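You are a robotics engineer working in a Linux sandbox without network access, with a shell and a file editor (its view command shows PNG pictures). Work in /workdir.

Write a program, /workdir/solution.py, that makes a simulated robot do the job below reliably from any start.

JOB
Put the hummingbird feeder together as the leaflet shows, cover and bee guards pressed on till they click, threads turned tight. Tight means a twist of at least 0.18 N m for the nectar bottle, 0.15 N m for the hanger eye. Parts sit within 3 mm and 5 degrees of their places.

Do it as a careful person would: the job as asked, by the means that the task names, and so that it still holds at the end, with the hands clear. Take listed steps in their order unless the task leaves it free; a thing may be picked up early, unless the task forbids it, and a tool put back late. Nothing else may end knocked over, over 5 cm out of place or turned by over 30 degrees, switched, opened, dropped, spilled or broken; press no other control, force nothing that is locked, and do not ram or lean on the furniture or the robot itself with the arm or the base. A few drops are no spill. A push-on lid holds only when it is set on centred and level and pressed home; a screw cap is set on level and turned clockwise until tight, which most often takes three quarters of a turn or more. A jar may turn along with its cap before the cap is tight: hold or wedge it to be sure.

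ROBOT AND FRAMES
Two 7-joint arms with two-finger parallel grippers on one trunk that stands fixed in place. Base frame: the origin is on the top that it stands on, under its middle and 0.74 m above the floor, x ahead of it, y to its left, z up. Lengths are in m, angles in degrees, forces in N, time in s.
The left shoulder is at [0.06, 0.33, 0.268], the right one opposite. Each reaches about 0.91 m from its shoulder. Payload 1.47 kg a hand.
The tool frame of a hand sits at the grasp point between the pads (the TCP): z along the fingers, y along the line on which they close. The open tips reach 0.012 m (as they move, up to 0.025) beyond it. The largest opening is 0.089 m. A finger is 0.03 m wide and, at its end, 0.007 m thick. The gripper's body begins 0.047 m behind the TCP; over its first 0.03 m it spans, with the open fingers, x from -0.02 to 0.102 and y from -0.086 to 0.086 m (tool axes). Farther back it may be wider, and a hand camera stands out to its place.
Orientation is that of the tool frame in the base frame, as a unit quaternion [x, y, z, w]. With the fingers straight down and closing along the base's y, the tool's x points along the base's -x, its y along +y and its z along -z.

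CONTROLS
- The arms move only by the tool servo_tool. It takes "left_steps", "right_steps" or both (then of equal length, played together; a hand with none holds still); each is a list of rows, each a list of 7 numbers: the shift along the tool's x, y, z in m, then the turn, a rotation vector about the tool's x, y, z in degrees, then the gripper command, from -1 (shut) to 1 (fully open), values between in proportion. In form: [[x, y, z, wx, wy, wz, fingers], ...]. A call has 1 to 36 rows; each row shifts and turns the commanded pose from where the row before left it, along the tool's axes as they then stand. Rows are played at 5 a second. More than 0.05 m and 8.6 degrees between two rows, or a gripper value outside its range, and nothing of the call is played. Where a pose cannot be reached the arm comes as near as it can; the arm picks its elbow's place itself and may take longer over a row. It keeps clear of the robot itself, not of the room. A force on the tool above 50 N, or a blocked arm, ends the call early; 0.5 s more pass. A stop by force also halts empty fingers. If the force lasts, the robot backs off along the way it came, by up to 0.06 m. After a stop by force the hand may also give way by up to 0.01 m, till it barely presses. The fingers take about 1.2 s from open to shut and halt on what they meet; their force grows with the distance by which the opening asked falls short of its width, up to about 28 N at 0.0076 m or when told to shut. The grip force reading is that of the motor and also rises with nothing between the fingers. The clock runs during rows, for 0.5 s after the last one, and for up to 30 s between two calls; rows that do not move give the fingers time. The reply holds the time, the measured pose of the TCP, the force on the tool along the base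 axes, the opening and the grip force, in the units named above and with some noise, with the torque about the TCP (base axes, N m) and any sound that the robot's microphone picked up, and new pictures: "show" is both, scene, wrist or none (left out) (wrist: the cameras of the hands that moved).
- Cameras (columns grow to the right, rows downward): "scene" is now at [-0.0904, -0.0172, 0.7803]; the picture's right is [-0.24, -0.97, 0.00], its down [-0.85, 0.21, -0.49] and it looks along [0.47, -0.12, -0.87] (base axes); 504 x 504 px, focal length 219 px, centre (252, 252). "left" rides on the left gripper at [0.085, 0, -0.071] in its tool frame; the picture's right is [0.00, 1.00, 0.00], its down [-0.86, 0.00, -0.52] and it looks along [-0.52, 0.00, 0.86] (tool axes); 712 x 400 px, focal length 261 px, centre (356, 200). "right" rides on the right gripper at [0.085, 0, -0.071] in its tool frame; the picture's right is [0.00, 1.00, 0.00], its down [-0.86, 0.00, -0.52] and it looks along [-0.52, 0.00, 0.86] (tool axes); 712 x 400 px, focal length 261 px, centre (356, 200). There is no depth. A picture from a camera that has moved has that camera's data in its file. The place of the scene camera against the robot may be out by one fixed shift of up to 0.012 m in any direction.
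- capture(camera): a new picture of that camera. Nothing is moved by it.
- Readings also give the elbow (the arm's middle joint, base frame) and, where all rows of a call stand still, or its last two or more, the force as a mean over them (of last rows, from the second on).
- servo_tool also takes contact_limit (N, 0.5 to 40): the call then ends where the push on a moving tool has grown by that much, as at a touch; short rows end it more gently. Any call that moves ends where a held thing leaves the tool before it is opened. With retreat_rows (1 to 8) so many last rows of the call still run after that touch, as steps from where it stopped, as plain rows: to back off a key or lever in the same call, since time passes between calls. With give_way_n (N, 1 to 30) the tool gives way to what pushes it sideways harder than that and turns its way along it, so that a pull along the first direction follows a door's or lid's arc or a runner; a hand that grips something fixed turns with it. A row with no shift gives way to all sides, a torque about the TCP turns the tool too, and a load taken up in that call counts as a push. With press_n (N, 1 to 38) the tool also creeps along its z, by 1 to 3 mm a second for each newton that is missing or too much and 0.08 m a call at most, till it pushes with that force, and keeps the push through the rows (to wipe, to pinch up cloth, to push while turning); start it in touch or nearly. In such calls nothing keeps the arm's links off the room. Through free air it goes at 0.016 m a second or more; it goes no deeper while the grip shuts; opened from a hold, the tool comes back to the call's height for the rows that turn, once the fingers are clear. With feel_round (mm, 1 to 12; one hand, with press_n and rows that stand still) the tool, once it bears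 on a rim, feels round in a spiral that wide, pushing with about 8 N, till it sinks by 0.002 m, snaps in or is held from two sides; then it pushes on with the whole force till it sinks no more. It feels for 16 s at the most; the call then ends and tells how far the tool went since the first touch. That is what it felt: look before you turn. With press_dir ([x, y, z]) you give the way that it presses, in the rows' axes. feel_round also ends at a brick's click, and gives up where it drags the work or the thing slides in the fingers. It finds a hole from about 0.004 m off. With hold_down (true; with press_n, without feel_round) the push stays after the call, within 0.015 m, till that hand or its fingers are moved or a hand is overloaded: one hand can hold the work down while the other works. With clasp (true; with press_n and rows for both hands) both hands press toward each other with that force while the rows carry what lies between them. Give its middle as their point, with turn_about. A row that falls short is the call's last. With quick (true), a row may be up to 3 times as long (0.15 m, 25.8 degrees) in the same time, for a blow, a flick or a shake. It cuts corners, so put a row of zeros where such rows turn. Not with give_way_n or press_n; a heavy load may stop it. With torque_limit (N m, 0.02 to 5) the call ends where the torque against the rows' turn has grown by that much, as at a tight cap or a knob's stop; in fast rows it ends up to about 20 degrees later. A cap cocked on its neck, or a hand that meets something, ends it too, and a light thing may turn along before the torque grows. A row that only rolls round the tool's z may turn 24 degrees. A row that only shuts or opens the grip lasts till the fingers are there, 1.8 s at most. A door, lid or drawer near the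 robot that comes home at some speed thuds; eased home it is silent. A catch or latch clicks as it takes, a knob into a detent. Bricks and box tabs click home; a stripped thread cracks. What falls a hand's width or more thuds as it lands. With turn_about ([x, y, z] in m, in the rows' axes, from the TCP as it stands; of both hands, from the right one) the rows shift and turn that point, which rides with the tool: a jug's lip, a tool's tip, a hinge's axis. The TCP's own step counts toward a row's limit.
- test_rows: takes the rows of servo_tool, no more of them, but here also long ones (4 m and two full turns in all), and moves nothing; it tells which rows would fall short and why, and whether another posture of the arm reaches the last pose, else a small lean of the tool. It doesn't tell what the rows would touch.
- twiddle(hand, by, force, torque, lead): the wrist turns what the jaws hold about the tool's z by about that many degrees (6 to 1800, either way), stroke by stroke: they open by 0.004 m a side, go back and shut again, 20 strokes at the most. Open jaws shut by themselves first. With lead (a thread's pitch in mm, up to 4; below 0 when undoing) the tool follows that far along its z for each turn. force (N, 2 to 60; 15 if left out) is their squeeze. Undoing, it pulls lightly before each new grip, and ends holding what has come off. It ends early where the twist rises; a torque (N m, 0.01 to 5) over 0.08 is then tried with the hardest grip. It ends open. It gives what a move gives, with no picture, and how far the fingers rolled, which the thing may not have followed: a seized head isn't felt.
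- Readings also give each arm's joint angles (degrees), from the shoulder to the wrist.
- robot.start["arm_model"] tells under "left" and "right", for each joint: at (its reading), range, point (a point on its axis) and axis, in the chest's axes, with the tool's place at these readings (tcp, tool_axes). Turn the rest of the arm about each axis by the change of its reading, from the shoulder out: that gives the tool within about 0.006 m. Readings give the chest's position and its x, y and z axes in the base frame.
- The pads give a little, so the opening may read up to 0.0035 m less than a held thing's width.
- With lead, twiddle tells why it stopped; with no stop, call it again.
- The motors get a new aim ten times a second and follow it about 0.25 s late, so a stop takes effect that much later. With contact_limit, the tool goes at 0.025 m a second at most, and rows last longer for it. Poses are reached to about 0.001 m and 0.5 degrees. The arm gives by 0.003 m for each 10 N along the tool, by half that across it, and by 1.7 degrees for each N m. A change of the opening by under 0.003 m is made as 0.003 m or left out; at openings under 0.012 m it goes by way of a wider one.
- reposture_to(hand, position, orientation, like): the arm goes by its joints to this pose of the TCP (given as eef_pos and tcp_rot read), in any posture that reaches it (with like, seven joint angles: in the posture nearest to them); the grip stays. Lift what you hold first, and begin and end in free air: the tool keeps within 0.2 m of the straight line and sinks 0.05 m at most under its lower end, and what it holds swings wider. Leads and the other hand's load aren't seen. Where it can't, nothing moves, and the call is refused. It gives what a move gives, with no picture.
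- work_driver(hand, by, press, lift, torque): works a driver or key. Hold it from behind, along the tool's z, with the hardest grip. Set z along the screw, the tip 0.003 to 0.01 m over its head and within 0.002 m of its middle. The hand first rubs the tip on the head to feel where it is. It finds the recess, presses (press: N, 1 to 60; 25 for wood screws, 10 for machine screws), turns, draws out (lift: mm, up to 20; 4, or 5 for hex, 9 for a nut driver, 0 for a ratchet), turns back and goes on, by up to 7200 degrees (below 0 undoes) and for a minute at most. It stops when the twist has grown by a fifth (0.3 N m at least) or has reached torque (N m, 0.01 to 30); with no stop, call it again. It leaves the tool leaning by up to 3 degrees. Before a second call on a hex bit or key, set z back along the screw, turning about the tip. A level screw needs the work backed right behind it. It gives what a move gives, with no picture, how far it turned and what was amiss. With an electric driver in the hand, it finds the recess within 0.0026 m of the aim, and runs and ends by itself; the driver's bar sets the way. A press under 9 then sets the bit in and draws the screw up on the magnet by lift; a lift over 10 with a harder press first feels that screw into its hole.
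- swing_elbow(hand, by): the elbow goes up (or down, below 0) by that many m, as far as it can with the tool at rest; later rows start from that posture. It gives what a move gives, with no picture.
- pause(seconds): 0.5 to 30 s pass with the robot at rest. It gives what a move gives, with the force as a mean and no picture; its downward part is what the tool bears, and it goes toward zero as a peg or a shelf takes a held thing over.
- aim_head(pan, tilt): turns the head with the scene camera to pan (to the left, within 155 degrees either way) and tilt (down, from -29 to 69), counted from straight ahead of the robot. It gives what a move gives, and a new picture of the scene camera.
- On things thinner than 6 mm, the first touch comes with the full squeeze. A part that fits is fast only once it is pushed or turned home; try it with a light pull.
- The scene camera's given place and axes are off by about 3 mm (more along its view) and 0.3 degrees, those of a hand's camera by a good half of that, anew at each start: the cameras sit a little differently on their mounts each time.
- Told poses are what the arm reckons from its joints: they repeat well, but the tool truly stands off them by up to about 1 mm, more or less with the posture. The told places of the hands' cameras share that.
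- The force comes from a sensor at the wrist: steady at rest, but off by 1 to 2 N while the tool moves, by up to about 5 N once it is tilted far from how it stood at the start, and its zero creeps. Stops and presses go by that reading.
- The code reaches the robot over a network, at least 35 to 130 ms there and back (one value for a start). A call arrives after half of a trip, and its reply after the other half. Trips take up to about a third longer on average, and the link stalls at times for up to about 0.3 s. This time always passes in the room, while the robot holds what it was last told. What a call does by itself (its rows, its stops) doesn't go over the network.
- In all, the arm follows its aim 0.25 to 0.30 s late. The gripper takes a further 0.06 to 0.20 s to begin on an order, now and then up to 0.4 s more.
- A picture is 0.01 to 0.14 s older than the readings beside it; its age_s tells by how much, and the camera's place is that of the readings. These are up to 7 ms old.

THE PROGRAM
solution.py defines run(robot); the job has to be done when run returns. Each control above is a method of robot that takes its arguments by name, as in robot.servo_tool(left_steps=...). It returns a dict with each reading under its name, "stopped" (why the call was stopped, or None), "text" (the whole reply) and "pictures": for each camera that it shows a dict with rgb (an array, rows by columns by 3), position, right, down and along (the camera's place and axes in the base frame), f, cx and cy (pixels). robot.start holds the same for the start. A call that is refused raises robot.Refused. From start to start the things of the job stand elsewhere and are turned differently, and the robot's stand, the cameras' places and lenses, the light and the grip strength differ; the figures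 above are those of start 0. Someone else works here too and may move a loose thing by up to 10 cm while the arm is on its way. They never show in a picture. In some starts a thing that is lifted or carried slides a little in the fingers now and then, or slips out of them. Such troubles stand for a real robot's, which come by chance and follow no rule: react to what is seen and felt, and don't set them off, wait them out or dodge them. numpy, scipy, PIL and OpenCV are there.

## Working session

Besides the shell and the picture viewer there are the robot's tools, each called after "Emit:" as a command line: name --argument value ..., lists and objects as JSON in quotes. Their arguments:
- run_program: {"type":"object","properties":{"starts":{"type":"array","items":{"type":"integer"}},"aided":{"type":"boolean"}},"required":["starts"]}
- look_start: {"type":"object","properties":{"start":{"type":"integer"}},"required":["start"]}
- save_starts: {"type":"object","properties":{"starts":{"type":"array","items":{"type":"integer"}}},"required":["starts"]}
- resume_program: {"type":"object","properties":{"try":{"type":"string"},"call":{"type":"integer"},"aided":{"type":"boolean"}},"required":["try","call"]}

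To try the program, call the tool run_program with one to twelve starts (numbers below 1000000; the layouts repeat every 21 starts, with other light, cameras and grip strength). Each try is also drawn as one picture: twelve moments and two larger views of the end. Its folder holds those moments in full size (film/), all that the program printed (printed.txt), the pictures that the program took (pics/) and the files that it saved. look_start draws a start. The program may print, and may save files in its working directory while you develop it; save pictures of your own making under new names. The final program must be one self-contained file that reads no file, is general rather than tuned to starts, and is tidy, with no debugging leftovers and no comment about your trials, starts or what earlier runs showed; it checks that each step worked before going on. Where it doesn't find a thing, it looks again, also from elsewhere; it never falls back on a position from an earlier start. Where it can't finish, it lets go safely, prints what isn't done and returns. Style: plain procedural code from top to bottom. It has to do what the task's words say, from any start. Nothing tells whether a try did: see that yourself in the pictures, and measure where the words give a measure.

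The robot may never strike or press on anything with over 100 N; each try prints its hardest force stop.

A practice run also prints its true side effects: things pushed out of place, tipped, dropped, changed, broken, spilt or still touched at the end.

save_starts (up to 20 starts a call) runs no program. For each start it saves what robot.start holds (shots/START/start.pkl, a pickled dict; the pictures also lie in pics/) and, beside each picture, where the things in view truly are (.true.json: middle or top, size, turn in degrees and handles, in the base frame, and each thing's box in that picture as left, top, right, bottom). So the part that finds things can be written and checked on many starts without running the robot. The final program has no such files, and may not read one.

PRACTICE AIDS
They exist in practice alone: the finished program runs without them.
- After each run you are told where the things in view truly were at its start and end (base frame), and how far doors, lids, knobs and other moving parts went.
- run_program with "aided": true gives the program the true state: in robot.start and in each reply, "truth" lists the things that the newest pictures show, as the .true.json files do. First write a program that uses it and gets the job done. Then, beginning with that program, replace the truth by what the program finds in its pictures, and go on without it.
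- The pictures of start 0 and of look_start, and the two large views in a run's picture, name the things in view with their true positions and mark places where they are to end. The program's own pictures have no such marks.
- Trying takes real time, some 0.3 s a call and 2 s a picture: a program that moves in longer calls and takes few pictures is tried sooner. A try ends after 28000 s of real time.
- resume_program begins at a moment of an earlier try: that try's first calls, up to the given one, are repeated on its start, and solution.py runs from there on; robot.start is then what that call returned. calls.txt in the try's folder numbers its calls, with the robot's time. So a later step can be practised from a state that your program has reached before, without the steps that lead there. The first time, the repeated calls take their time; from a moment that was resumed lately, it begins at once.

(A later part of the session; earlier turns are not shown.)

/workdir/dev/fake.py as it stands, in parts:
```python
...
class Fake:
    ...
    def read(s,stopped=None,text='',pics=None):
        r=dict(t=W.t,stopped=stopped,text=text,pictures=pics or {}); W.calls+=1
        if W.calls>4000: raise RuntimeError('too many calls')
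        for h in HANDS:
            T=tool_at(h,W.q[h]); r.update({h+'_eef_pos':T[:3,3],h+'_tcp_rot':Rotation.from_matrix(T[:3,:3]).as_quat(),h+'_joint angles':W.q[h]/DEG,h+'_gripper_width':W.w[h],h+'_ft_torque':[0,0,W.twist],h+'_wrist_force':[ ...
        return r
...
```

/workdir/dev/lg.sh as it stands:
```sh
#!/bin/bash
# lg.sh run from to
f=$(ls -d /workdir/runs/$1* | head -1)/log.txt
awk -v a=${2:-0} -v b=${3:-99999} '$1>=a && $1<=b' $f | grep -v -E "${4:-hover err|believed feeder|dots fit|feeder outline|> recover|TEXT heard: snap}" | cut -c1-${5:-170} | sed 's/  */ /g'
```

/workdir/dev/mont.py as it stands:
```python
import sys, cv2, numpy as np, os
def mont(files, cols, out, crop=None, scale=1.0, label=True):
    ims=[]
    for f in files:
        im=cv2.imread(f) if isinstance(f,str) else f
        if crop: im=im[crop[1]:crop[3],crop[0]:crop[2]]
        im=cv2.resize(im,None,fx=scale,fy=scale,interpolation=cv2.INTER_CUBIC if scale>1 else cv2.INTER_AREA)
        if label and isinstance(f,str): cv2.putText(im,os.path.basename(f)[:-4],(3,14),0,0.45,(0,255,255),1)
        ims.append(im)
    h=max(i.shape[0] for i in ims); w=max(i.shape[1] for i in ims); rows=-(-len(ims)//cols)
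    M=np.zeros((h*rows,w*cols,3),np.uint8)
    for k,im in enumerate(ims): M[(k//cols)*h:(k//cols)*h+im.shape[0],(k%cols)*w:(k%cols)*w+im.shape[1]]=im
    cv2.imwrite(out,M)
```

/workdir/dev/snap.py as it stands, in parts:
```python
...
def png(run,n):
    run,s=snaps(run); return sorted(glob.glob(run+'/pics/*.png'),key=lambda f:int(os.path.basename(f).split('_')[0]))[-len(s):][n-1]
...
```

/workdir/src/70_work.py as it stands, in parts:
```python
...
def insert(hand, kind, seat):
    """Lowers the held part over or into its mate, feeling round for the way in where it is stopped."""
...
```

View /workdir/tmp/m.png

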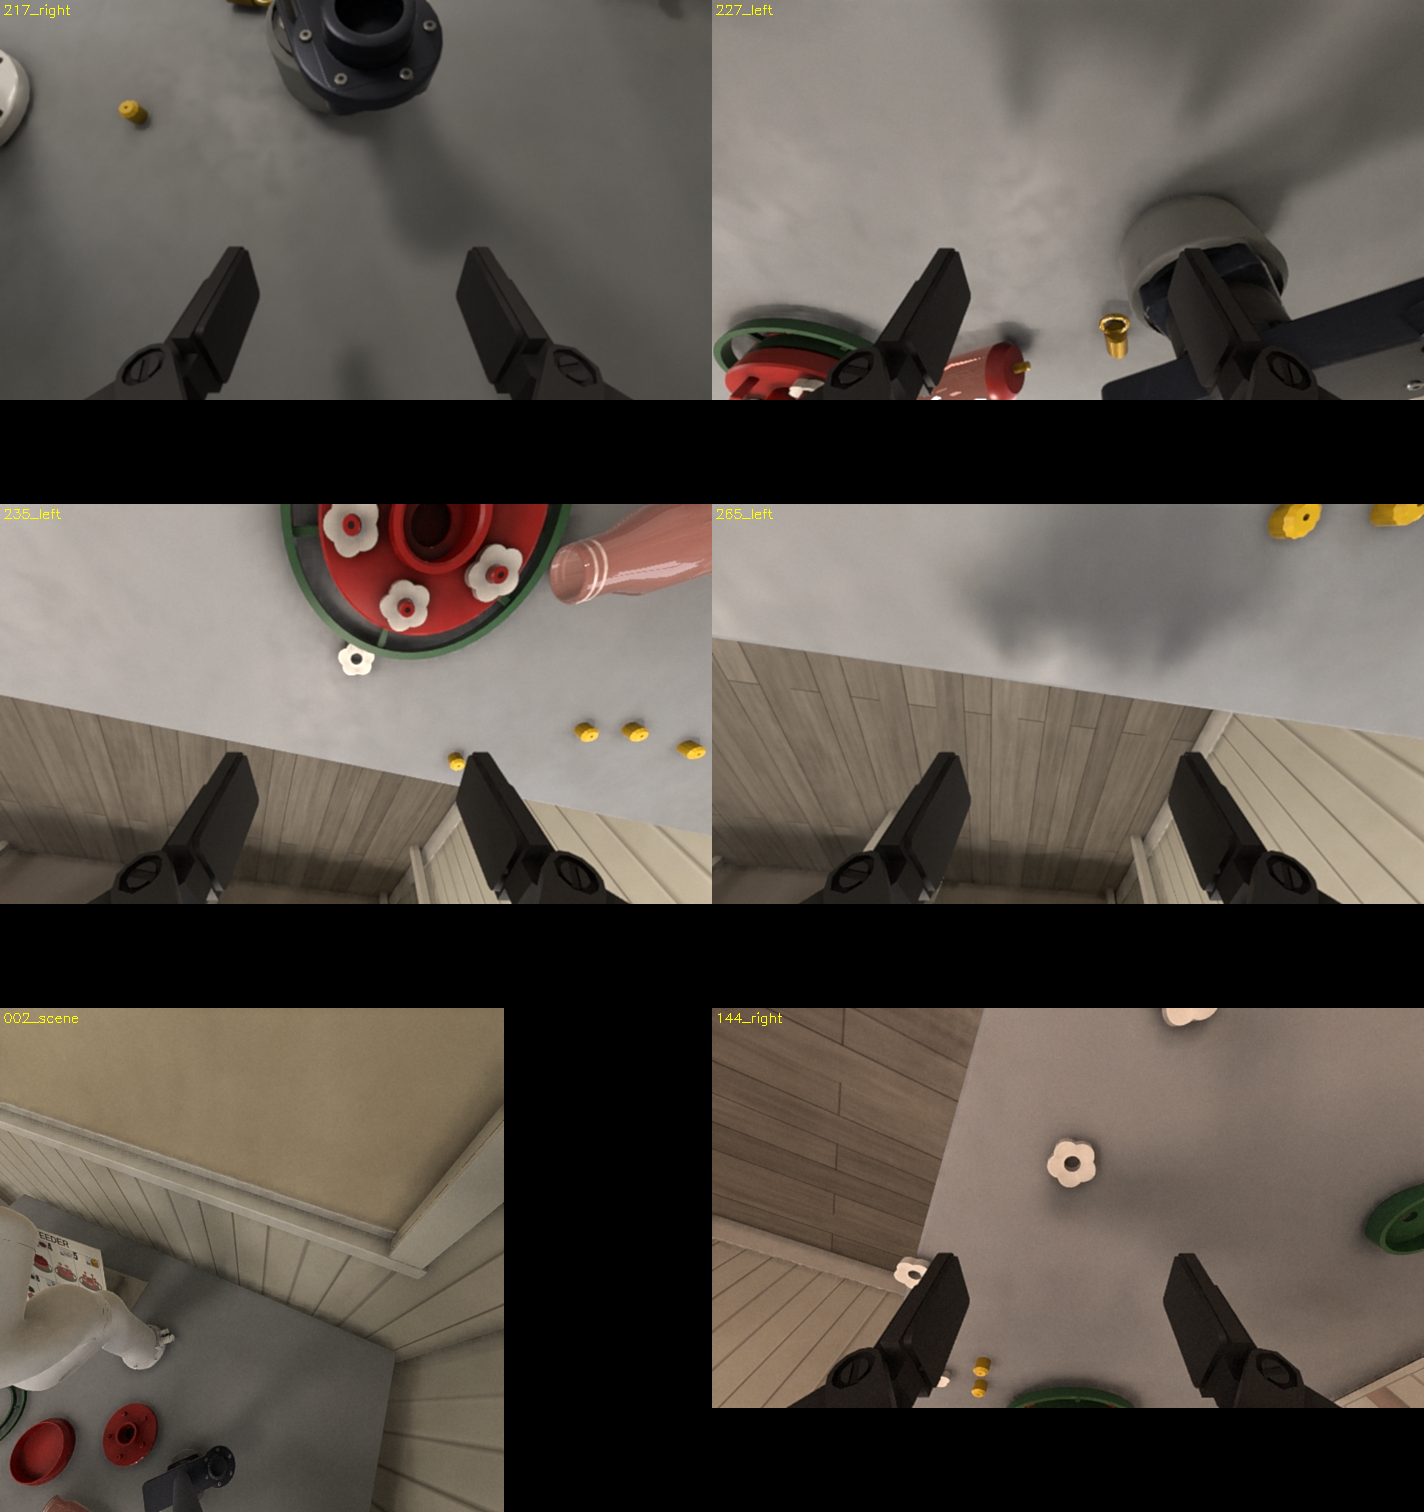

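```bash
cd /workdir; cat src/50_space.py src/55_grips.py
```

```text
# ---------------------------------------------------------------- free space and paths

SILL_HEIGHT = 0.37
TRAVEL_FLOOR = 0.06
JOINT_WEIGHT = np.array([1.3, 1.3, 1, 1, 0.5, 0.5, 0.4])


def hand_shape(width, load=None):
    """The spheres that ride on a tool: gripper, fingers at an opening, and a part that is held."""
    spheres = [HAND_SPHERES, finger_spheres(width)]
    if load is not None:
        points = carried(load.pose, np.vstack(SOLIDS[load.kind])[::4])
        spheres.append(np.column_stack([points, np.full(len(points), 1e-4)]))
    return np.vstack(spheres)


def load_of(hand):
    return S.held if S.held is not None and S.held.hand == hand else None


def shape_now(hand):
    return hand_shape(opening(hand), load_of(hand))


def posts(skip=()):
    """The things on the table as upright cylinders (x, y, radius, top)."""
    found = [np.array([9., 9, 0, 0])]
    for thing in S.things:
        kind, T = thing.kind, thing.pose
        if any(thing is other for other in skip):
            continue
        if not stands(T):
            found += [np.r_[carried(T, z * UP)[:2], RADIUS[kind], 2 * LYING_HEIGHT[kind]]
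                      for z in np.linspace(0.1, 0.9, 5) * HEIGHT[kind]]
            continue
        for piece, place in [(kind, np.eye(4))] + (S.mounted if kind == 'basin' else []):
            x, y, z = (T @ place)[:3, 3]
            found.append(np.array([x, y, RADIUS[piece], z + HEIGHT[piece]]))
    return np.array(found)


def sphere_gaps(centres, radii, spheres):
    """The least gap between each set of spheres (n, m) and some other spheres."""
    a, b = centres.astype(np.float32), spheres[:, :3].astype(np.float32)
    squared = (a ** 2).sum(axis=-1)[..., None] - 2 * a @ b.T + (b ** 2).sum(axis=-1)
    return ((np.sqrt(np.maximum(squared, 0)) - spheres[:, 3].astype(np.float32)).min(axis=-1) - radii).min(axis=-1)


def wall_gaps(points):
    """How far points are from the walls that may stand by the table's ends, and from the window behind the leaflet."""
    inside = S.table[:, 2] - points[..., :2] @ S.table[:, :2].T
    back = 1 + 2 * np.argmin(S.table[1::2, 2] - S.table[1::2, :2] @ S.leaflet[:2, 3])
    off_sill = np.maximum(np.abs(points[..., 2] - SILL_HEIGHT) - 0.03, 0)
    sill = np.hypot(np.maximum(inside[..., back] - 0.005, 0), off_sill)
    return np.minimum(sill, (inside + np.roll([0.02, 0.05, 0.35, 0.05], back)).min(axis=-1))


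def gaps_of(hand, q, shape, skip=(), travelling=False, others=None):
    """How much room each posture (row) leaves to each sort of obstacle (column), beyond the safety margins."""
    centres, radii, link = arm_spheres(hand, q, shape)
    moving, outer, on_tool, margin = link > 0, link > 3, link == 7, 0.015 if travelling else 0.0
    faces = leaflet_faces(S.leaflet)
    leaflet = (centres[:, moving] @ faces[:, :3].T + faces[:, 3]).max(axis=-1) - radii[moving] - 0.015
    above = centres[..., 2] - radii
    floor = above - TRAVEL_FLOOR if travelling else np.where(radii > 0.01, above - 0.004, 20 * (above + 0.0015))
    x, y, radius, top = posts(skip).T
    beside = np.hypot(centres[:, outer, :1] - x, centres[:, outer, 1:2] - y) - radius
    things = np.hypot(np.maximum(beside, 0), np.maximum(centres[:, outer, 2:] - top, 0)).min(axis=-1) - radii[outer]
    own_base = flat_distance(FIXED_SPHERES[:, :2], SHOULDER[hand][:2]) < 0.1
    upper_arm = np.linalg.norm(centres[:, on_tool, None] - centres[:, None, link < 3], axis=-1) - radii[link < 3]
    gaps = [(wall_gaps(centres[:, moving]) - radii[moving]).min(axis=1), leaflet.min(axis=1), floor.min(axis=1),
            things.min(axis=1) - margin, (upper_arm.min(axis=-1) - radii[on_tool]).min(axis=1) - 0.01,
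            sphere_gaps(centres[:, moving], radii[moving], FIXED_SPHERES[~own_base]) - max(margin, 0.005),
            sphere_gaps(centres[:, outer], radii[outer], FIXED_SPHERES[own_base]) - max(margin, 0.005)]
    return np.column_stack(gaps + ([] if others is None else [sphere_gaps(centres, radii, others) - 0.03]))


def clearance(hand, q, shape, skip=(), travelling=False):
    """The least room that each posture leaves; below zero it must not be taken."""
    return gaps_of(hand, q, shape, skip, travelling).min(axis=1)


def strain(q):
    """How awkward postures are: near a joint's stop, stretched out, or twisted out of the upright plane."""
    room = np.minimum(q - JOINT_MIN, JOINT_MAX - q).min(axis=-1)
    return (np.where((room < 6 * DEG) | (q[..., 3] < 34 * DEG), np.inf, 0) + 3 * np.maximum(0.35 - room, 0)
            + 2 * np.maximum(1.0 - q[..., 3], 0) + 3 * np.maximum(0.35 - np.abs(q[..., 5]), 0)
            + (0.3 * np.sin(q[..., [2, 4]]) ** 2 + 0.2 * np.abs(q[..., [2, 4]])).sum(axis=-1))


def poses_between(A, B, step, turn):
    """Evenly spaced poses after A up to B."""
    rotation = Rotation.from_matrix(A[:3, :3].T @ B[:3, :3]).as_rotvec()
    n = int(max(np.linalg.norm(B[:3, 3] - A[:3, 3]) / step, np.linalg.norm(rotation) / turn) - 1e-6) + 1
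    return [pose(A[:3, 3] + (B[:3, 3] - A[:3, 3]) * k / n, A[:3, :3] @ Rotation.from_rotvec(rotation * k / n).as_matrix())
            for k in range(1, n + 1)]


def track(hand, q, stops):
    """The postures (n, steps, 7) that postures q at the first stop pass through as the tool visits the others."""
    passed = [q]
    for A, B in zip(stops, stops[1:]):
        for T in poses_between(A, B, 0.06, 31 * DEG):
            passed.append(steered(hand, passed[-1], T))
    return np.stack(passed, axis=1)


def plan_visit(hand, stops, shape, skip=(), start=None):
    """The best way through a list of tool poses: its cost and its postures, or None."""
    if np.linalg.norm(np.array(stops)[:, :3, 3] - SHOULDER[hand], axis=1).max() > 0.93:
        return None
    if start is None:
        family = postures_for(hand, stops[0])
        family = family[np.argsort(strain(family))][:(strain(family) < 4).sum()]
        elbows = np.round(link_frames(hand, family)[0][:, 3] / 0.06) if len(family) else np.zeros((0, 3))
        arrivals = family[np.sort(np.unique(elbows, axis=0, return_index=True)[1])[:6]]
    else:
        arrivals = start[None]
    if not len(arrivals):
        return None
    ways = track(hand, arrivals, stops)
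    costs = strain(ways[:, start is not None:]).max(axis=1)
    for k in np.argsort(costs)[:np.isfinite(costs).sum()]:
        room = gaps_of(hand, ways[k], shape, skip)
        if start is not None:
            room = room[1:] - np.minimum(room[0], 0)
        if room.min() >= 0:
            tightness = np.interp(room.min(), [0, 0.008, 0.027], [1.6, 0.6, 0])
            return SimpleNamespace(hand=hand, stops=stops, postures=ways[k], cost=costs[k] + tightness)
    return None


def upright_postures(hand):
    """Postures all round the shoulder with the arm in an upright plane and the fingers down."""
    found = []
    for reach in (0.2, 0.28, 0.37, 0.48, 0.6):
        for z in (0.12, 0.18, 0.26, 0.36, 0.47):
            family = postures_for(hand, pose(SHOULDER[hand] * [1, 1, 0] + [reach, 0, z], tool_axes(0)))
            family = family[(np.abs(family[:, [0, 2, 4, 6]]).max(axis=1) < 0.02) & np.isfinite(strain(family))]
            found += [q + np.eye(7)[0] * swing * DEG for q in family[:1] for swing in range(-168, 169, 14)]
    return np.array(found)


def with_rolls(postures, rolls):
    return np.vstack([np.column_stack([postures[:, :6], np.full(len(postures), roll)]) for roll in rolls])


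def joint_line(a, b, step=0.04):
    return np.linspace(a, b, 2 + int(np.abs((b - a) * JOINT_WEIGHT).max() / step))


def along_path(path, step):
    return np.vstack([path[0]] + [joint_line(a, b, step)[1:] for a, b in zip(path, path[1:])])


def way_tester(hand, ends, headroom=None):
    """A function that tells how far the even motion between two postures is free, and whether all of it is.

    Near the two ends of a journey the way may be as tight as it is there. With a headroom, the tool has to stay over
    the table and may rise only by so much above the higher end."""
    shape, others = shape_now(hand), standing_spheres(OTHER[hand], joints(OTHER[hand]))

    def gaps(q):
        room, place = gaps_of(hand, q, shape, travelling=True, others=others), link_frames(hand, q)[0][:, 7]
        return np.column_stack([room, inside_table(place) - 0.02, top + headroom - place[:, 2]]) if headroom else room

    def free_part(a, b):
        line = joint_line(a, b)
        for k in range(0, len(line), 20):
            q = line[k:k + 20]
            nearness = np.clip(2 - np.abs((q[:, None] - ends) * JOINT_WEIGHT).max(axis=-1) / 0.4, 0, 1)
            blocked = (gaps(q) < (nearness[..., None] * tightness).min(axis=1) - 0.002).any(axis=1)
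            if blocked.any():
                return line[:k + blocked.argmax()], False
        return line, True

    top = link_frames(hand, ends)[0][:, 7, 2].max()
    tightness = np.minimum(gaps(ends), 0)
    return free_part


def random_posture(hand, near):
    if S.random.random() < 0.5:
        q = near + S.random.normal(0, S.random.choice([0.15, 0.5, 1]), 7) / JOINT_WEIGHT
    else:
        q = np.r_[S.random.choice(S.upright[hand])[:6] + S.random.normal(0, 0.15, 6), near[6]]
    return np.clip(q, np.maximum(JOINT_MIN + 7 * DEG, [-9, -9, -9, 35 * DEG, -9, -9, -9]), JOINT_MAX - 7 * DEG)


def grow_path(hand, ends, free_part, rounds):
    """Grows trees of free motions from both ends until they meet; gives the path through them, or None."""
    trees = [[[q]] for q in ends]

    def grow(tree, aim):
        branch = tree[np.linalg.norm((np.array([path[-1] for path in tree]) - aim) * JOINT_WEIGHT, axis=1).argmin()]
        line, whole = free_part(branch[-1], aim)
        tree += [branch + [q] for q in line[:0 if whole else 2:-7][::-1]]
        return whole

    for _ in range(rounds):
        small, large = sorted(trees, key=len)
        size = len(small)
        grow(small, random_posture(hand, small[S.random.integers(size)][-1]))
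        if len(small) > size and grow(large, small[-1][-1]):
            return np.array(trees[0][-1] + trees[1][-1][-2::-1])
    return None


def straightened(path, free_part):
    """A path with its corners cut and with no joint moving more than it has to."""
    for _ in range(4):
        dense, k = along_path(path[::-1], 0.35), 0
        path = [dense[0]]
        while k < len(dense) - 1:
            k = next(j for j in range(len(dense) - 1, k, -1) if j == k + 1 or free_part(dense[k], dense[j])[1])
            path.append(dense[k])
        path = np.array(path)
        gone = np.r_[0, np.linalg.norm(np.diff(path, axis=0), axis=1).cumsum()]
        for joint in range(7):
            even = path.copy()
            even[:, joint] = np.interp(gone, gone[[0, -1]], path[[0, -1], joint])
            if all(free_part(a, b)[1] for a, b in zip(even, even[1:])):
                path = even
    return path


def find_path(hand, goal):
    """Postures from the present one to a goal between which the joints may move evenly, or None.

    With a part in the hand the path keeps low and over the table where it can."""
    ends = np.array([joints(hand), goal])
    for headroom in (0.1, 0.25, None) if load_of(hand) else (None, None):
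        free_part = way_tester(hand, ends, headroom)
        if free_part(*ends)[1]:
            return ends
        path = grow_path(hand, ends, free_part, 400)
        if path is not None:
            return straightened(path, free_part)
    return None


def hops(hand, a, b):
    """An even joint motion cut into pieces along which the tool neither sags, swings wide nor tips its load far."""
    places, axes = (frames[:, 7] for frames in link_frames(hand, np.linspace(a, b, 13)))
    run = places[-1] - places[0]
    along = np.clip((places - places[0]) @ run / (run @ run + 1e-9), 0, 1)
    swing = np.linalg.norm(places - places[0] - along[:, None] * run, axis=1).max()
    sag = places[[0, -1], 2].min() - places[:, 2].min()
    tips = load_of(hand) is not None and (axes[:, 2] @ axes[0, 2]).min() < np.cos(35 * DEG)
    if swing < 0.12 and sag < 0.02 and not tips and np.abs(b - a).max() < 170 * DEG:
        return [b]
    return hops(hand, a, (a + b) / 2) + hops(hand, (a + b) / 2, b)


# ---------------------------------------------------------------- how each part is gripped and where it goes

# Opening to approach with, width when held, height of the fingertips and of the middle of the grip, all in mm.
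GRIPS = {'basin': (18, 3.5, 12, 24), 'ring': (16, 7.3, 2.5, 5), 'cover': (56, 48.7, 25, 31),
         'flower': (39, 28.8, 1.6, 5), 'guard': (27, 16, 3.5, 7), 'bottle': (74, 51.2, 102, 113),
         'moat': (68, 53.5, 4, 9), 'eye': (40, 4.8, 32, 42)}
LYING_GRIPS = {'bottle': (86, 52, 12, 26), 'eye': (44, 22, 4, 11), 'guard': (34, 16, 2.5, 8)}
ALONG_LYING = {'bottle': (0.085, 0.11, 0.06), 'eye': (0.0225, 0.025), 'guard': (0.008,)}
BANKS = {'bottle': (0, -12, 12, -22, 22), 'eye': (0, -12, 12), 'guard': (0,)}
ERECTING_LEANS = {'bottle': (45, 30, 57, -33, 15), 'eye': (57, 66, -33), 'guard': (57, -33)}
PAD_HALF = 15.5 * MM

# Height above the table of a part's underside where it first meets the feeder, and where it ends.
ENTRY = {'ring': 0.034, 'cover': 0.034, 'flower': 0.0555, 'guard': 0.0555, 'bottle': 0.0585, 'moat': 0.189, 'eye': 0.189}
SEAT = {'ring': 0.008, 'cover': 0.0225, 'flower': 0.038, 'guard': 0.046, 'bottle': 0.038, 'moat': 0.173, 'eye': 0.177}
TIGHT = {'bottle': 0.18, 'eye': 0.15}


def grip_numbers(kind, T):
    return np.array((GRIPS if stands(T) else LYING_GRIPS)[kind]) * MM


def grip_pose(kind, T, point, yaw, lean, bank):
    """The tool pose at which the pads close on a part at a point of the table, with their lowest corner off it.

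    The tool leans about the line on which it closes, and banks about the axis of a part that lies on its side."""
    _, width, tips, middle = grip_numbers(kind, T)
    if bank:
        tips = max(tips, middle - (middle - 0.002 - (width / 2 + 0.007) * abs(np.sin(bank))) / np.cos(bank))
    R, side, pivot = tool_axes(yaw, lean), np.sign(lean), np.r_[point[:2], middle]
    ahead = min((middle - tips) / np.tan(2 * abs(lean) + 1e-9), PAD_HALF * np.cos(lean))
    corner = (tips - middle) * UP - side * ahead * heading(yaw)
    banked = pose(pivot, Rotation.from_rotvec(bank * heading(yaw)).as_matrix())
    return banked @ pose(corner - R @ [-side * PAD_HALF, 0, tip_reach(width)], R)


def grip_options(kind, T, leans):
    """Tool poses at which a part can be gripped, each with a cost."""
    own, ways = yaw_of(T[:3, 0]), []
    if not stands(T):
        for (rank, along), flip, bank in product(enumerate(ALONG_LYING[kind]), (0, np.pi), BANKS[kind]):
            ways.append((carried(T, along * UP), yaw_of(T[:3, 2]) + flip, bank * DEG, 0.3 * rank + abs(bank) / 25))
    elif kind in ('ring', 'basin'):
        for k, off, side in product(range(5), (0, -14, 14), (-90, 90)):
            angle = own + FIFTH * (k + 0.5) + off * DEG
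            point = T[:3, 3] + (0.089 if kind == 'ring' else 0.0583) * heading(angle)
            ways.append((point, angle + side * DEG, 0, abs(off) / 70))
    elif kind in ('cover', 'flower'):
        for k, side in product(range(5), (-90, 90)):
            point = T[:3, 3] - (kind == 'cover') * 0.8 * MM * heading(own + k * FIFTH)
            ways.append((point, own + k * FIFTH + side * DEG, 0, 0))
    else:
        ways = [(T[:3, 3], own + turn * DEG, 0, 0) for turn in range(0, 360, 180 if kind == 'eye' else 18)]
    return [SimpleNamespace(tool=grip_pose(kind, T, point, yaw, lean * DEG, bank), lean=lean,
                            cost=cost + abs(lean - (0 if stands(T) else 45)) / 50)
            for point, yaw, bank, cost in ways for lean in leans]


def look_pose(axes, target, distance, floor=0.09, slant=0.38):
    """The tool pose that shows a target well above the fingers in the hand's picture."""
    T = pose(target - axes @ (CAMERA_MOUNT[:3, 3] + distance * np.array([-np.sin(slant), 0, np.cos(slant)])), axes)
    return shifted(T, max(floor - T[2, 3], 0) * UP)


def raised(T, height):
    return shifted(T, max(height - T[2, 3], 0) * UP)


def pick_stops(kind, T, grip):
    """Where the tool looks at a part, where it stands over it, and where it grips it."""
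    size = RADIUS[kind] if stands(T) else HEIGHT[kind] / 2
    top = carried(T, HEIGHT[kind] * UP) if stands(T) else middle_of(kind, T)
    over = shifted(grip, max(top[2] + 0.055 - grip[2, 3], 0.04) * UP)
    return [look_pose(grip[:3, :3], top, 0.15 + size, over[2, 3] + 0.025), over, grip]


def lift_pose(kind, T, grip):
    return shifted(grip, (0.11 if kind in ('ring', 'basin') else 0.075) * UP)


def plan_pick(hand, thing, grip, start=None):
    stops = pick_stops(thing.kind, thing.pose, grip)
    shape = hand_shape(grip_numbers(thing.kind, thing.pose)[0])
    if start is not None:
        stops = [tool(hand)] + stops
    return plan_visit(hand, stops + [lift_pose(thing.kind, thing.pose, grip)], shape, [thing], start)


def load_for(hand, thing, grip):
    """A part as it will sit in the hand, once the closing fingers have brought it to their middle."""
    T = np.linalg.inv(grip) @ thing.pose
    if thing.kind == 'flower':
        T[1, 3] = -1.1 * MM * np.sign(np.cos(5 * np.arctan2(T[1, 1], T[1, 0])))
    else:
        T[1, 3] = np.sign(T[1, 3]) * {'ring': 0.087, 'basin': 0.0575}.get(thing.kind, 0)
    opened, width = grip_numbers(thing.kind, thing.pose)[:2]
    return SimpleNamespace(hand=hand, kind=thing.kind, pose=T, width=width, opened=opened)


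def seat_options(kind, feeder, port):
    """Poses in which a part may end on the feeder, each with a cost."""
    if kind in ('flower', 'guard'):
        place = feeder @ upright(PORT_CIRCLE * heading(port * FIFTH) + SEAT[kind] * UP, port * FIFTH)
        turns = np.arange(0, 360, 72 if kind == 'flower' else 12)
    else:
        place = feeder @ pose(SEAT[kind] * UP)
        turns = np.arange(0, 360, 72 if kind == 'cover' else 24)
    return [place @ upright([0, 0, 0], turn * DEG) for turn in turns]


def feeder_look(load, feeder, seat):
    """The tool pose that shows the place of a held part without the part hiding it."""
    axes = (seat @ np.linalg.inv(load.pose))[:3, :3]
    target = np.r_[feeder.pose[:2, 3], ENTRY[load.kind]]
    aside = {'ring': (0.04, -0.08 * np.sign(load.pose[1, 3]), 0.13), 'cover': (0.035, 0.14, 0.13),
             'bottle': (0.035, 0.09, 0.16)}.get(load.kind)
    if aside is None:
        return [look_pose(axes, target, 0.165 if load.kind == 'eye' else 0.155, slant=0.38 if target[2] > 0.1 else 0.26)]
    return [pose(target - axes @ (np.array(aside) * [1, side, 1]), axes) for side in (1, -1)[:1 + (load.kind != 'ring')]]


def mounting_plans(load, feeder, port, gone=()):
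    """The visits to the feeder that put a held part in its place, once some things are gone from the table."""
    for seat in seat_options(load.kind, feeder.pose, port):
        end = seat @ np.linalg.inv(load.pose)
        if load.kind in ('flower', 'guard') and abs(end[:3, 1] @ (seat - feeder.pose)[:3, 3]) > 0.37 * PORT_CIRCLE:
            continue
        for look in feeder_look(load, feeder, seat):
            stops = [look, shifted(end, (ENTRY[load.kind] - SEAT[load.kind] + 0.03) * UP), end]
            if load.kind in TIGHT:
                stops += [end @ upright([0, 0, 0], turn * DEG) for turn in (110, 215)]
            plan = plan_visit(load.hand, stops, hand_shape(load.opened, load), [feeder, *gone])
            if plan:
                plan.seat, plan.port = seat, port
                yield plan


def preference(plan):
    """A plan's cost with the way to it; chance has a share that grows with each setback, so that other plans get tried."""
    way = np.abs(plan.postures[0] - joints(plan.hand)).max()
    return plan.cost + 0.1 * way + 0.3 * (plan.hand != S.last_hand) + 0.4 * S.setbacks * S.random.random()


def serving_costs(kind, feeder, ports, gone, enough=0.5):
    """For each hand that can put this kind of part on the feeder, what that costs; a low enough cost ends the search."""
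    part = SimpleNamespace(kind=kind, pose=np.eye(4))
    grips = [option.tool for option in grip_options(kind, part.pose, [0])[:2 if kind == 'ring' else 1]]
    costs = {}
    for hand, port, grip in product(HANDS, ports, grips):
        plans = mounting_plans(load_for(hand, part, grip), feeder, port, gone)
        while costs.get(hand, 9) > enough and (plan := next(plans, None)):
            costs[hand] = min(plan.cost, costs.get(hand, 9))
    return costs


def pick_plans(thing, hands, leans):
    """The ways to pick a thing up; hands gives each hand's extra cost."""
    for hand, option in product(hands, grip_options(thing.kind, thing.pose, leans)):
        plan = plan_pick(hand, thing, option.tool)
        if plan:
            plan.cost += option.cost + hands[hand]
            plan.load, plan.lean = load_for(hand, thing, option.tool), option.lean
            yield plan


def free_spots(size, hands, skip):
    """Clear places on the table, well within reach of one of the hands and not far from the feeder, best first."""
    grid = S.cells
    x, y, radius, _ = np.vstack([posts(skip), np.pad(grid[~S.seen], ((0, 0), (0, 1)))]).T
    faces = leaflet_faces(S.leaflet)
    room = np.min([(np.hypot(grid[:, :1] - x, grid[:, 1:2] - y) - radius).min(axis=1),
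                   (grid @ faces[:, :3].T + faces[:, 3]).max(axis=1) - 0.04, inside_table(grid) - 0.02,
                   flat_distance(grid[:, None], FIXED_SPHERES[FIXED_SPHERES[:, 2] < 0.3, :3]).min(axis=1) - 0.1], 0)
    reach = np.min([np.abs(flat_distance(grid, SHOULDER[hand]) - 0.47) for hand in hands], axis=0)
    cost = (10 * np.maximum(reach - 0.1, 0) + 15 * np.maximum(size + 0.07 - room, 0) + flat_distance(grid, S.site)
            + 5 * np.maximum(0.2 - inside_table(grid), 0))
    spots = []
    for k in np.argsort(cost):
        if room[k] > size + 0.015 and len(spots) < 14 and all(flat_distance(grid[k], p) > 0.06 for p in spots):
            spots.append(grid[k])
    return spots


def plan_setting_down(load, takers, skip, erect):
    """A visit that sets a held part on a free place near the feeder's, where one of the takers can grip it well."""
    kind = load.kind
    size = 0.085 if kind == 'basin' else max(RADIUS[kind], 0.03) if erect else HEIGHT[kind] / 2
    for spot in free_spots(size, takers, skip):
        plans = []
        for yaw in np.arange(0, 360, 24) * DEG:
            place = upright(spot, yaw) if erect else lying(kind, spot, yaw)
            end = place @ np.linalg.inv(load.pose)
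            stops = [shifted(end, 0.085 * UP), end, shifted(end, 0.12 * UP)]
            plan = plan_visit(load.hand, stops, hand_shape(load.opened, load), skip)
            if plan:
                plan.place = place
                plans.append(plan)
        for plan in sorted(plans, key=preference)[:3]:
            if suits(SimpleNamespace(kind=kind, pose=plan.place), takers, skip):
                return plan
    return None


def suits(thing, takers, skip):
    """Whether work could go on with a thing if it stood there, in place of those to skip."""
    things = S.things
    S.things = [other for other in things if not any(other is old for old in skip)] + [thing]
    if thing.kind == 'basin':
        good = workable(thing)
    else:
        plans = pick_plans(thing, dict.fromkeys(takers, 0), [0] if stands(thing.pose) else ERECTING_LEANS[thing.kind])
        good = any(plan.cost < 1.3 and plan.load.pose[2, 2] < -0.2 for plan in plans)
    S.things = things
    return good


def workable(feeder):
    """Whether every step can be done with ease on a basin at this place."""
    for step, kind in enumerate(SEAT):
        gone = [thing for thing in S.things if thing.kind in list(SEAT)[:step + (kind != 'flower')]]
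        for port in range(5 if kind == 'flower' else 1):
            if min(serving_costs(kind, feeder, [port], gone, 1.5).values(), default=9) > 1.5:
                return False
    return True


def plan_moving(thing, takers):
    """A way to pick up a thing that has to be stood up or brought nearer before it can be mounted, or None."""
    leans = (0, 15, 30, 45, 58, 70, -18, -33) if stands(thing.pose) else (45, 57, 66, 30, 15, 0, -33)
    ways, tried = [], set()
    for plan in pick_plans(thing, {hand: 0.2 * (hand not in takers) for hand in HANDS}, leans):
        if plan.load.pose[2, 2] < -0.2:
            ways.append((preference(plan) + 3 * max(plan.load.pose[2, 2] + 0.7, 0), plan, True))
        if not stands(thing.pose):
            ways.append((preference(plan) + 2 + S.shifts, plan, False))
    for _, plan, erect in sorted(ways, key=lambda way: way[0]):
        manner = plan.hand, erect, round(plan.load.pose[2, 2], 1), round(plan.load.pose[0, 2], 1)
        if manner not in tried:
            tried.add(manner)
            if plan_setting_down(plan.load, takers, [thing], erect):
                plan.erect = erect
                return plan
    return None
```

```bash
cd /workdir; cat src/10_arm.py | sed -n 1,143p | cut -c1-170
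```

```text
# ---------------------------------------------------------------- the arms

SHOULDER = {'left': np.array([0.06, 0.33, 0.268]), 'right': np.array([0.06, -0.33, 0.268])}
JOINT_SIGN = {'left': np.array([-1, 1, -1, 1, -1, 1, -1.]), 'right': np.ones(7)}
JOINT_MIN = np.radians([-175, -116, -175, -3, -175, -95, -175])
JOINT_MAX = np.radians([175, 118, 175, 181, 175, 178, 175])
JOINT_AXIS = [2, 1, 2, 1, 2, 1, 2]
JOINT_STEP = np.array([[0, 0, 0], [0, 0, 0], [0, 0, 0], [0.0525, 0, 0.293], [-0.0775, 0, 0.3425], [0, 0, 0],
                       [-0.076, 0, 0.097]])
FLANGE_TO_TCP = 0.1498
TOOL_FLIP = np.diag([-1., -1, 1])
WIDE_OPEN = 0.0888


def link_frames(hand, q):
    """Origins (n, 8, 3) and axes (n, 8, 3, 3) of the seven links and the tool, for postures q (n, 7)."""
    q = np.atleast_2d(q) * JOINT_SIGN[hand]
    P, R = np.zeros((len(q), 8, 3)), np.zeros((len(q), 8, 3, 3))
    p, r = SHOULDER[hand], np.eye(3)
    for j in range(7):
        p = p + r @ JOINT_STEP[j]
        r = r @ turn_about_axis(JOINT_AXIS[j], q[:, j])
        P[:, j], R[:, j] = p, r
    P[:, 7], R[:, 7] = p + r[:, :, 2] * FLANGE_TO_TCP, r @ TOOL_FLIP
    return P, R


def tool_at(hand, q):
    P, R = link_frames(hand, q)
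    return pose(P[0, 7], R[0, 7])


def postures_for(hand, T):
    """The postures that put the tool at T, sampled along the last joint."""
    q7 = np.radians(np.arange(-174, 174.1, 1.5))
    R6 = T[:3, :3] @ TOOL_FLIP @ turn_about_axis(2, -q7)
    wrist = T[:3, 3] - T[:3, 2] * FLANGE_TO_TCP - R6 @ JOINT_STEP[6] - SHOULDER[hand]
    upper, fore = JOINT_STEP[3], JOINT_STEP[4]
    a, b = np.linalg.norm(upper), np.linalg.norm(fore)
    cosine = ((wrist ** 2).sum(axis=1) - a * a - b * b) / (2 * a * b)
    ok = np.abs(cosine) < 1
    q7, R6, wrist = q7[ok], R6[ok], wrist[ok]
    q4 = np.arccos(cosine[ok]) + np.arctan2(upper[0], upper[2]) - np.arctan2(fore[0], fore[2])
    R4 = turn_about_axis(1, q4)
    w5 = np.einsum('nji,j->ni', R4, upper) + fore
    w6 = np.einsum('nji,nj->ni', R6, wrist)
    sine = -w6[:, 1] / w5[:, 0]
    ok = np.abs(sine) < 1
    found = []
    for q5 in (np.arcsin(sine[ok]), np.pi - np.arcsin(sine[ok])):
        q6 = np.arctan2(w5[ok, 0] * np.cos(q5), w5[ok, 2]) - np.arctan2(w6[ok, 0], w6[ok, 2])
        R3 = R6[ok] @ (R4[ok] @ turn_about_axis(2, q5) @ turn_about_axis(1, q6)).transpose(0, 2, 1)
        for s in (1, -1):
            q2 = s * np.arccos(np.clip(R3[:, 2, 2], -1, 1))
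            q1 = np.arctan2(s * R3[:, 1, 2], s * R3[:, 0, 2])
            q3 = np.arctan2(s * R3[:, 2, 1], -s * R3[:, 2, 0])
            found.append(np.column_stack([q1, q2, q3, q4[ok], q5, q6, q7[ok]]))
    q = (np.vstack(found) * JOINT_SIGN[hand] - JOINT_MIN) % (2 * np.pi) + JOINT_MIN
    return q[(q < JOINT_MAX).all(axis=1)]


def steered(hand, q, T):
    """The postures that the least joint motion takes postures q (n, 7) to with the tool at T; 99 where it fails."""
    for left in (3, 2, 1, 0):
        P, R = link_frames(hand, q)
        error = np.hstack([(T[:3, 3] - P[:, 7]) / 0.3, np.cross(R[:, 7], T[:3, :3], axisa=1, axisb=0).sum(axis=1) / 2])
        missed = np.abs(error).max(axis=1) > (0.001 if left else 0.01)
        if not left or not missed.any():
            return np.where(missed[:, None], 99, q)
        axes = R[:, np.arange(7), :, JOINT_AXIS].transpose(1, 0, 2) * JOINT_SIGN[hand][:, None]
        J = np.concatenate([np.cross(axes, P[:, 7:] - P[:, :7]) / 0.3, axes], axis=2)
        q = q + (J @ np.linalg.solve(J.transpose(0, 2, 1) @ J + 0.001 * np.eye(6), error[..., None]))[..., 0]


def tip_reach(opening):
    """How far the fingertips stand beyond the TCP."""
    return np.sqrt(0.055 ** 2 - (opening - 0.0178) ** 2 / 4) - 0.030


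def chain(*knots):
    """Spheres (x, y, z, radius) strung along a line through such knots, which are given in mm."""
    knots = np.array(knots, float)
    parts = [knots[:1]]
    for a, b in zip(knots, knots[1:]):
        n = int(np.ceil(np.linalg.norm(b[:3] - a[:3]) / min(a[3], b[3])))
        parts.append(np.linspace(a, b, n + 1)[1:])
    return np.vstack(parts) * MM


LINK_SPHERES = [
    chain((0, 0, -75, 52), (0, -25, 0, 54), (0, 30, 0, 54)),
    chain((0, 78, -5, 48), (0, 72, 100, 48), (0, 0, 110, 52), (0, 0, 190, 50)),
    chain((5, 5, 235, 50), (52, 25, 293, 50), (52, -30, 293, 50)),
    chain((0, -65, 0, 46), (-70, -60, 60, 44), (-77, -15, 95, 50), (-77, 0, 170, 46)),
    chain((0, 0, -130, 46), (0, 0, -100, 46), (0, -45, -60, 40), (0, -45, 0, 42)),
    chain((0, 15, 0, 46), (-76, 0, -5, 46), (-76, 0, 70, 42)),
]
HAND_SPHERES = np.vstack([chain((0, 0, -135, 40), (0, -22, -104, 38), (0, 22, -104, 38)),
                          chain((0, -40, -68, 23), (0, 40, -68, 23)),
                          chain((40, 0, -110, 14), (68, 0, -90, 14)), chain((83, 0, -76, 26))])
FIXED_SPHERES = np.vstack(
    [chain((0, 0, 15, 48), (0, 0, 70, 42), (-5, 0, 125, 22), (-150, 0, 740, 20)), chain((-130, 0, 820, 70)),
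     chain((30, 0, 90, 28), (-65, 0, 80, 32))]
    + [chain((60, y, -12, 66), (60, y, 50, 52), (60, y, 140, 52), (60, y, 268, 66)) for y in (330, -330)]
    + [chain((-15, y, 30, 28)) for y in (330, -330)])


def finger_spheres(opening):
    """Spheres round both fingers and their links, in the tool's frame."""
    tip, half = tip_reach(opening) / MM, opening / 2 / MM
    one = [(x, half + 3.5, tip - back, 5) for x in (-11, 0, 11) for back in (4, 13)]
    one += [(x, half + 5, tip - 25, 8) for x in (-8, 8)]
    one += [(0, half + 10, tip - 42, 17), (0, 0.75 * half + 30, tip - 68, 22)]
    return np.vstack([one, np.array(one) * [1, -1, 1, 1]]) * MM


def arm_spheres(hand, q, tool_spheres):
    """Centres (n, m, 3), radii (m) and link numbers (m) of an arm's spheres and of those that ride on its tool."""
    P, R = link_frames(hand, q)
    mirror = [1, JOINT_SIGN[hand][0], 1, 1]
    groups = [(j, spheres * mirror) for j, spheres in enumerate(LINK_SPHERES)] + [(7, tool_spheres)]
    centres = [P[:, j, None] + spheres[:, :3] @ R[:, j].transpose(0, 2, 1) for j, spheres in groups]
    return (np.concatenate(centres, axis=1), np.concatenate([spheres[:, 3] for _, spheres in groups]),
            np.concatenate([np.full(len(spheres), j) for j, spheres in groups]))


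def standing_spheres(hand, q):
    centres, radii, _ = arm_spheres(hand, q, np.vstack([HAND_SPHERES, finger_spheres(WIDE_OPEN)]))
    return np.column_stack([centres[0], radii])


def joints(hand):
    return np.radians(S.reading[hand + '_joint angles'])


def tool(hand):
    return pose(S.reading[hand + '_eef_pos'], Rotation.from_quat(S.reading[hand + '_tcp_rot']).as_matrix())


def opening(hand):
    return S.reading[hand + '_gripper_width']
```

```bash
cd /workdir; for r in runs/017* runs/019* runs/02[0-2]*; do grep -E "WIDTH|left the tool|slipped|thud" $r/log.txt | grep -v "WIDTH servo_tool.*[0-9] [0-9.]*XX" | cut -c1-110 | sed "s|^|${r#runs/} |"; done | sed 's/  */ /g' | head -70
```

```text
019_start93 667.7 c453 p63 STOP reposture_to stopped (left hand): the held thing left the tool; the commanded pose is now
019_start93 667.7 c453 p63 WIDTH reposture_to 52.8 21.3
019_start93 668.9 c453 p63 SETBACK the moat slipped out of the fingers
019_start93 848.3 c565 p72 WIDTH servo_tool 4.7 22.0
019_start93 849.3 c566 p72 WIDTH servo_tool 22.0 4.7
022_start100 77.2 c51 p16 STOP servo_tool stopped in row 4 (right hand): the held thing left the tool; the commanded pose
022_start100 77.2 c51 p16 WIDTH servo_tool 4.9 0
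022_start100 78.6 c51 p16 SETBACK the ring slipped out of the fingers
022_start101 707.2 c487 p68 STOP servo_tool stopped in row 3 (left hand): the held thing left the tool; the commanded pose
022_start101 707.2 c487 p68 WIDTH servo_tool 22.0 0
022_start101 708.4 c487 p68 SETBACK the eye slipped out of the fingers
022_start105 366.7 c247 p40 WIDTH servo_tool 16.0 12.4
022_start96 677.1 c478 p62 WIDTH reposture_to 50.8 52.4
022_start96 682.4 c482 p63 WIDTH servo_tool 52.0 50.8
022_start99 475.0 c326 p50 WIDTH reposture_to 15.9 1.7
022_start99 476.9 c326 p50 SETBACK the guard slipped out of the fingers
022_start99 476.9 c327 p50 TEXT heard: thudgrep: runs/020_start92/log.txt: No such file or directory
grep: runs/021_start92/log.txt: No such file or directory
```

```bash
cd /workdir; dev/lg.sh 022_start99 455 500; cat > tmp/a.py <<'E'
exec(open('/workdir/dev/snap.py').read())
import sys; sys.path.insert(0,'/workdir/dev')
from mont import mont
mont([png('022_start99',51),png('022_start99',52),png('022_start100',15),png('022_start100',17),png('022_start100',19),png('022_start100',22)],2,'/workdir/tmp/m.png')
E
python tmp/a.py; dev/lg.sh 022_start100 50 130
```

```text
 456.5 c310 p48 click? 20 1 45.5 (-2.6 5.7 19.8)
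 461.1 c315 p49 shows guard 0.989
 461.1 c315 p49 > mount guard ========= 
 461.1 c315 p49 > pick_up guard [0.51,-0.07] left lean 0 cost 0.0811 [43.,31.3,0.4,96.8,-0.3,51.9,61.5]
 463.3 c316 p49 > follow left 1 [43.,31.3,0.4,96.8,-0.3,51.9,61.5]
 465.3 c319 p50 examine guard (([515.,-67.1] 0.949 0.994) ([515.,-67.1] 0.949 0.994))
 470.9 c322 p50 gripped guard w 15.9 tcp [514.8,-67.1,28.2] F 28.3
 473.1 c324 p50 > put_on guard left
 473.1 c324 p50 > follow right 1 [0.,0.7,0.,94.5,0.,84.8,-0.1]
 475.0 c325 p50 > follow left 1 [66.,16.7,-0.9,111.8,0.5,51.5,7.5]
 475.0 c326 p50 WIDTH reposture_to 15.9 1.7
 476.9 c326 p50 SETBACK the guard slipped out of the fingers
 476.9 c327 p50 TEXT heard: thud
 479.7 c329 p50 NEW guard [269.,-121.,9.] tilt 149
 479.7 c329 p51 > mount guard ========= 
 479.7 c329 p51 > shift guard
 479.7 c329 p51 > pick_up guard [0.04,0.07] right lean 45 cost 1.71 [62.5,42.,20.3,85.6,6.6,94.8,-153.]
 485.3 c330 p51 > follow left 2 [112.,-43.6,0.,111.6,0.,112.1,7.6]
 488.5 c332 p51 > follow right 1 [62.5,42.,20.3,85.6,6.6,94.8,-153.]
 494.0 c336 p52 examine guard (([43.3,66.1] 0.83 0.964) ([43.3,66.1] 0.83 0.964))
 500.0 c339 p52 gripped guard w 15.9 tcp [47.2,71.2,32.3] F 27.6
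 55.5 c36 p14 gripped ring w 0 tcp [96.,-584.2,26.8] F 22.7
 56.8 c37 p14 SETBACK the grip on the ring is 0 mm wide
 62.0 c42 p14 NEW ring [73.,-419.,6.] tilt 0
 62.0 c42 p15 > mount ring ========= ((mo 27 -36) (gu 36 -19) (fl 28 -66) (fl 33 -47) (gu 34 2) (gu 30 16) (co 17 4) (gu 28 2) (gu 29 10) (bo 25 18) (ba 20 -15) (ey 7 17
 62.0 c42 p15 > shift ring
 62.0 c42 p15 > pick_up ring [0.08,-0.42] right lean 30 cost 1.4 [-101.2,-33.4,-9.9,160.9,3.5,80.7,-163.5]
 66.4 c43 p15 > follow right 1 [-101.2,-33.4,-9.9,160.9,3.5,80.7,-163.5]
 69.9 c46 p16 examine ring (([73.,-417.9] 0.769 0.439) ([73.,-417.9] 0.769 0.439))
 76.1 c49 p16 gripped ring w 4.9 tcp [152.1,-458.6,31.2] F 26.1
 77.2 c51 p16 STOP servo_tool stopped in row 4 (right hand): the held thing left the tool; the commanded pose is now the measured one
 77.2 c51 p16 WIDTH servo_tool 4.9 0
 78.6 c51 p16 SETBACK the ring slipped out of the fingers
 81.6 c54 p16 NEW ring [80.,-425.,6.] tilt 0
 81.6 c54 p17 > mount ring ========= ((gu 36 -19) (fl 28 -66) (gu 34 2) (gu 30 16) (co 17 4) (gu 28 2) (gu 29 10) (bo 25 18) (ba 20 -15) (ey 7 17) (fl 13 -66) (mo 27 -36
 81.6 c54 p17 > search ring
 91.3 c58 p20 > follow left 1 [70.,8.4,0.,66.,0.,105.6,50.]
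 99.2 c63 p22 > follow right 1 [-84.,-53.7,0.,135.9,0.,97.7,-140.]
 101.6 c66 p22 NEW leaflet [-150.,-421.,133.] tilt 0
 103.9 c68 p24 > follow left 1 [56.,8.4,0.,66.,0.,105.6,50.]
 108.4 c73 p26 > follow right 1 [-84.,0.7,0.,94.5,0.,84.8,-137.5]
 110.7 c74 p26 > follow left 1 [84.,-14.5,0.,91.6,0.,102.9,50.]
 117.0 c79 p28 > follow right 1 [-56.,-14.5,0.,91.6,0.,102.9,-50.]
 122.9 c84 p30 > follow left 1 [70.,-30.5,0.,104.3,0.,106.1,50.]
 127.5 c89 p32 > follow right 1 [-56.,-14.5,0.,91.6,0.,102.9,-50.]
```

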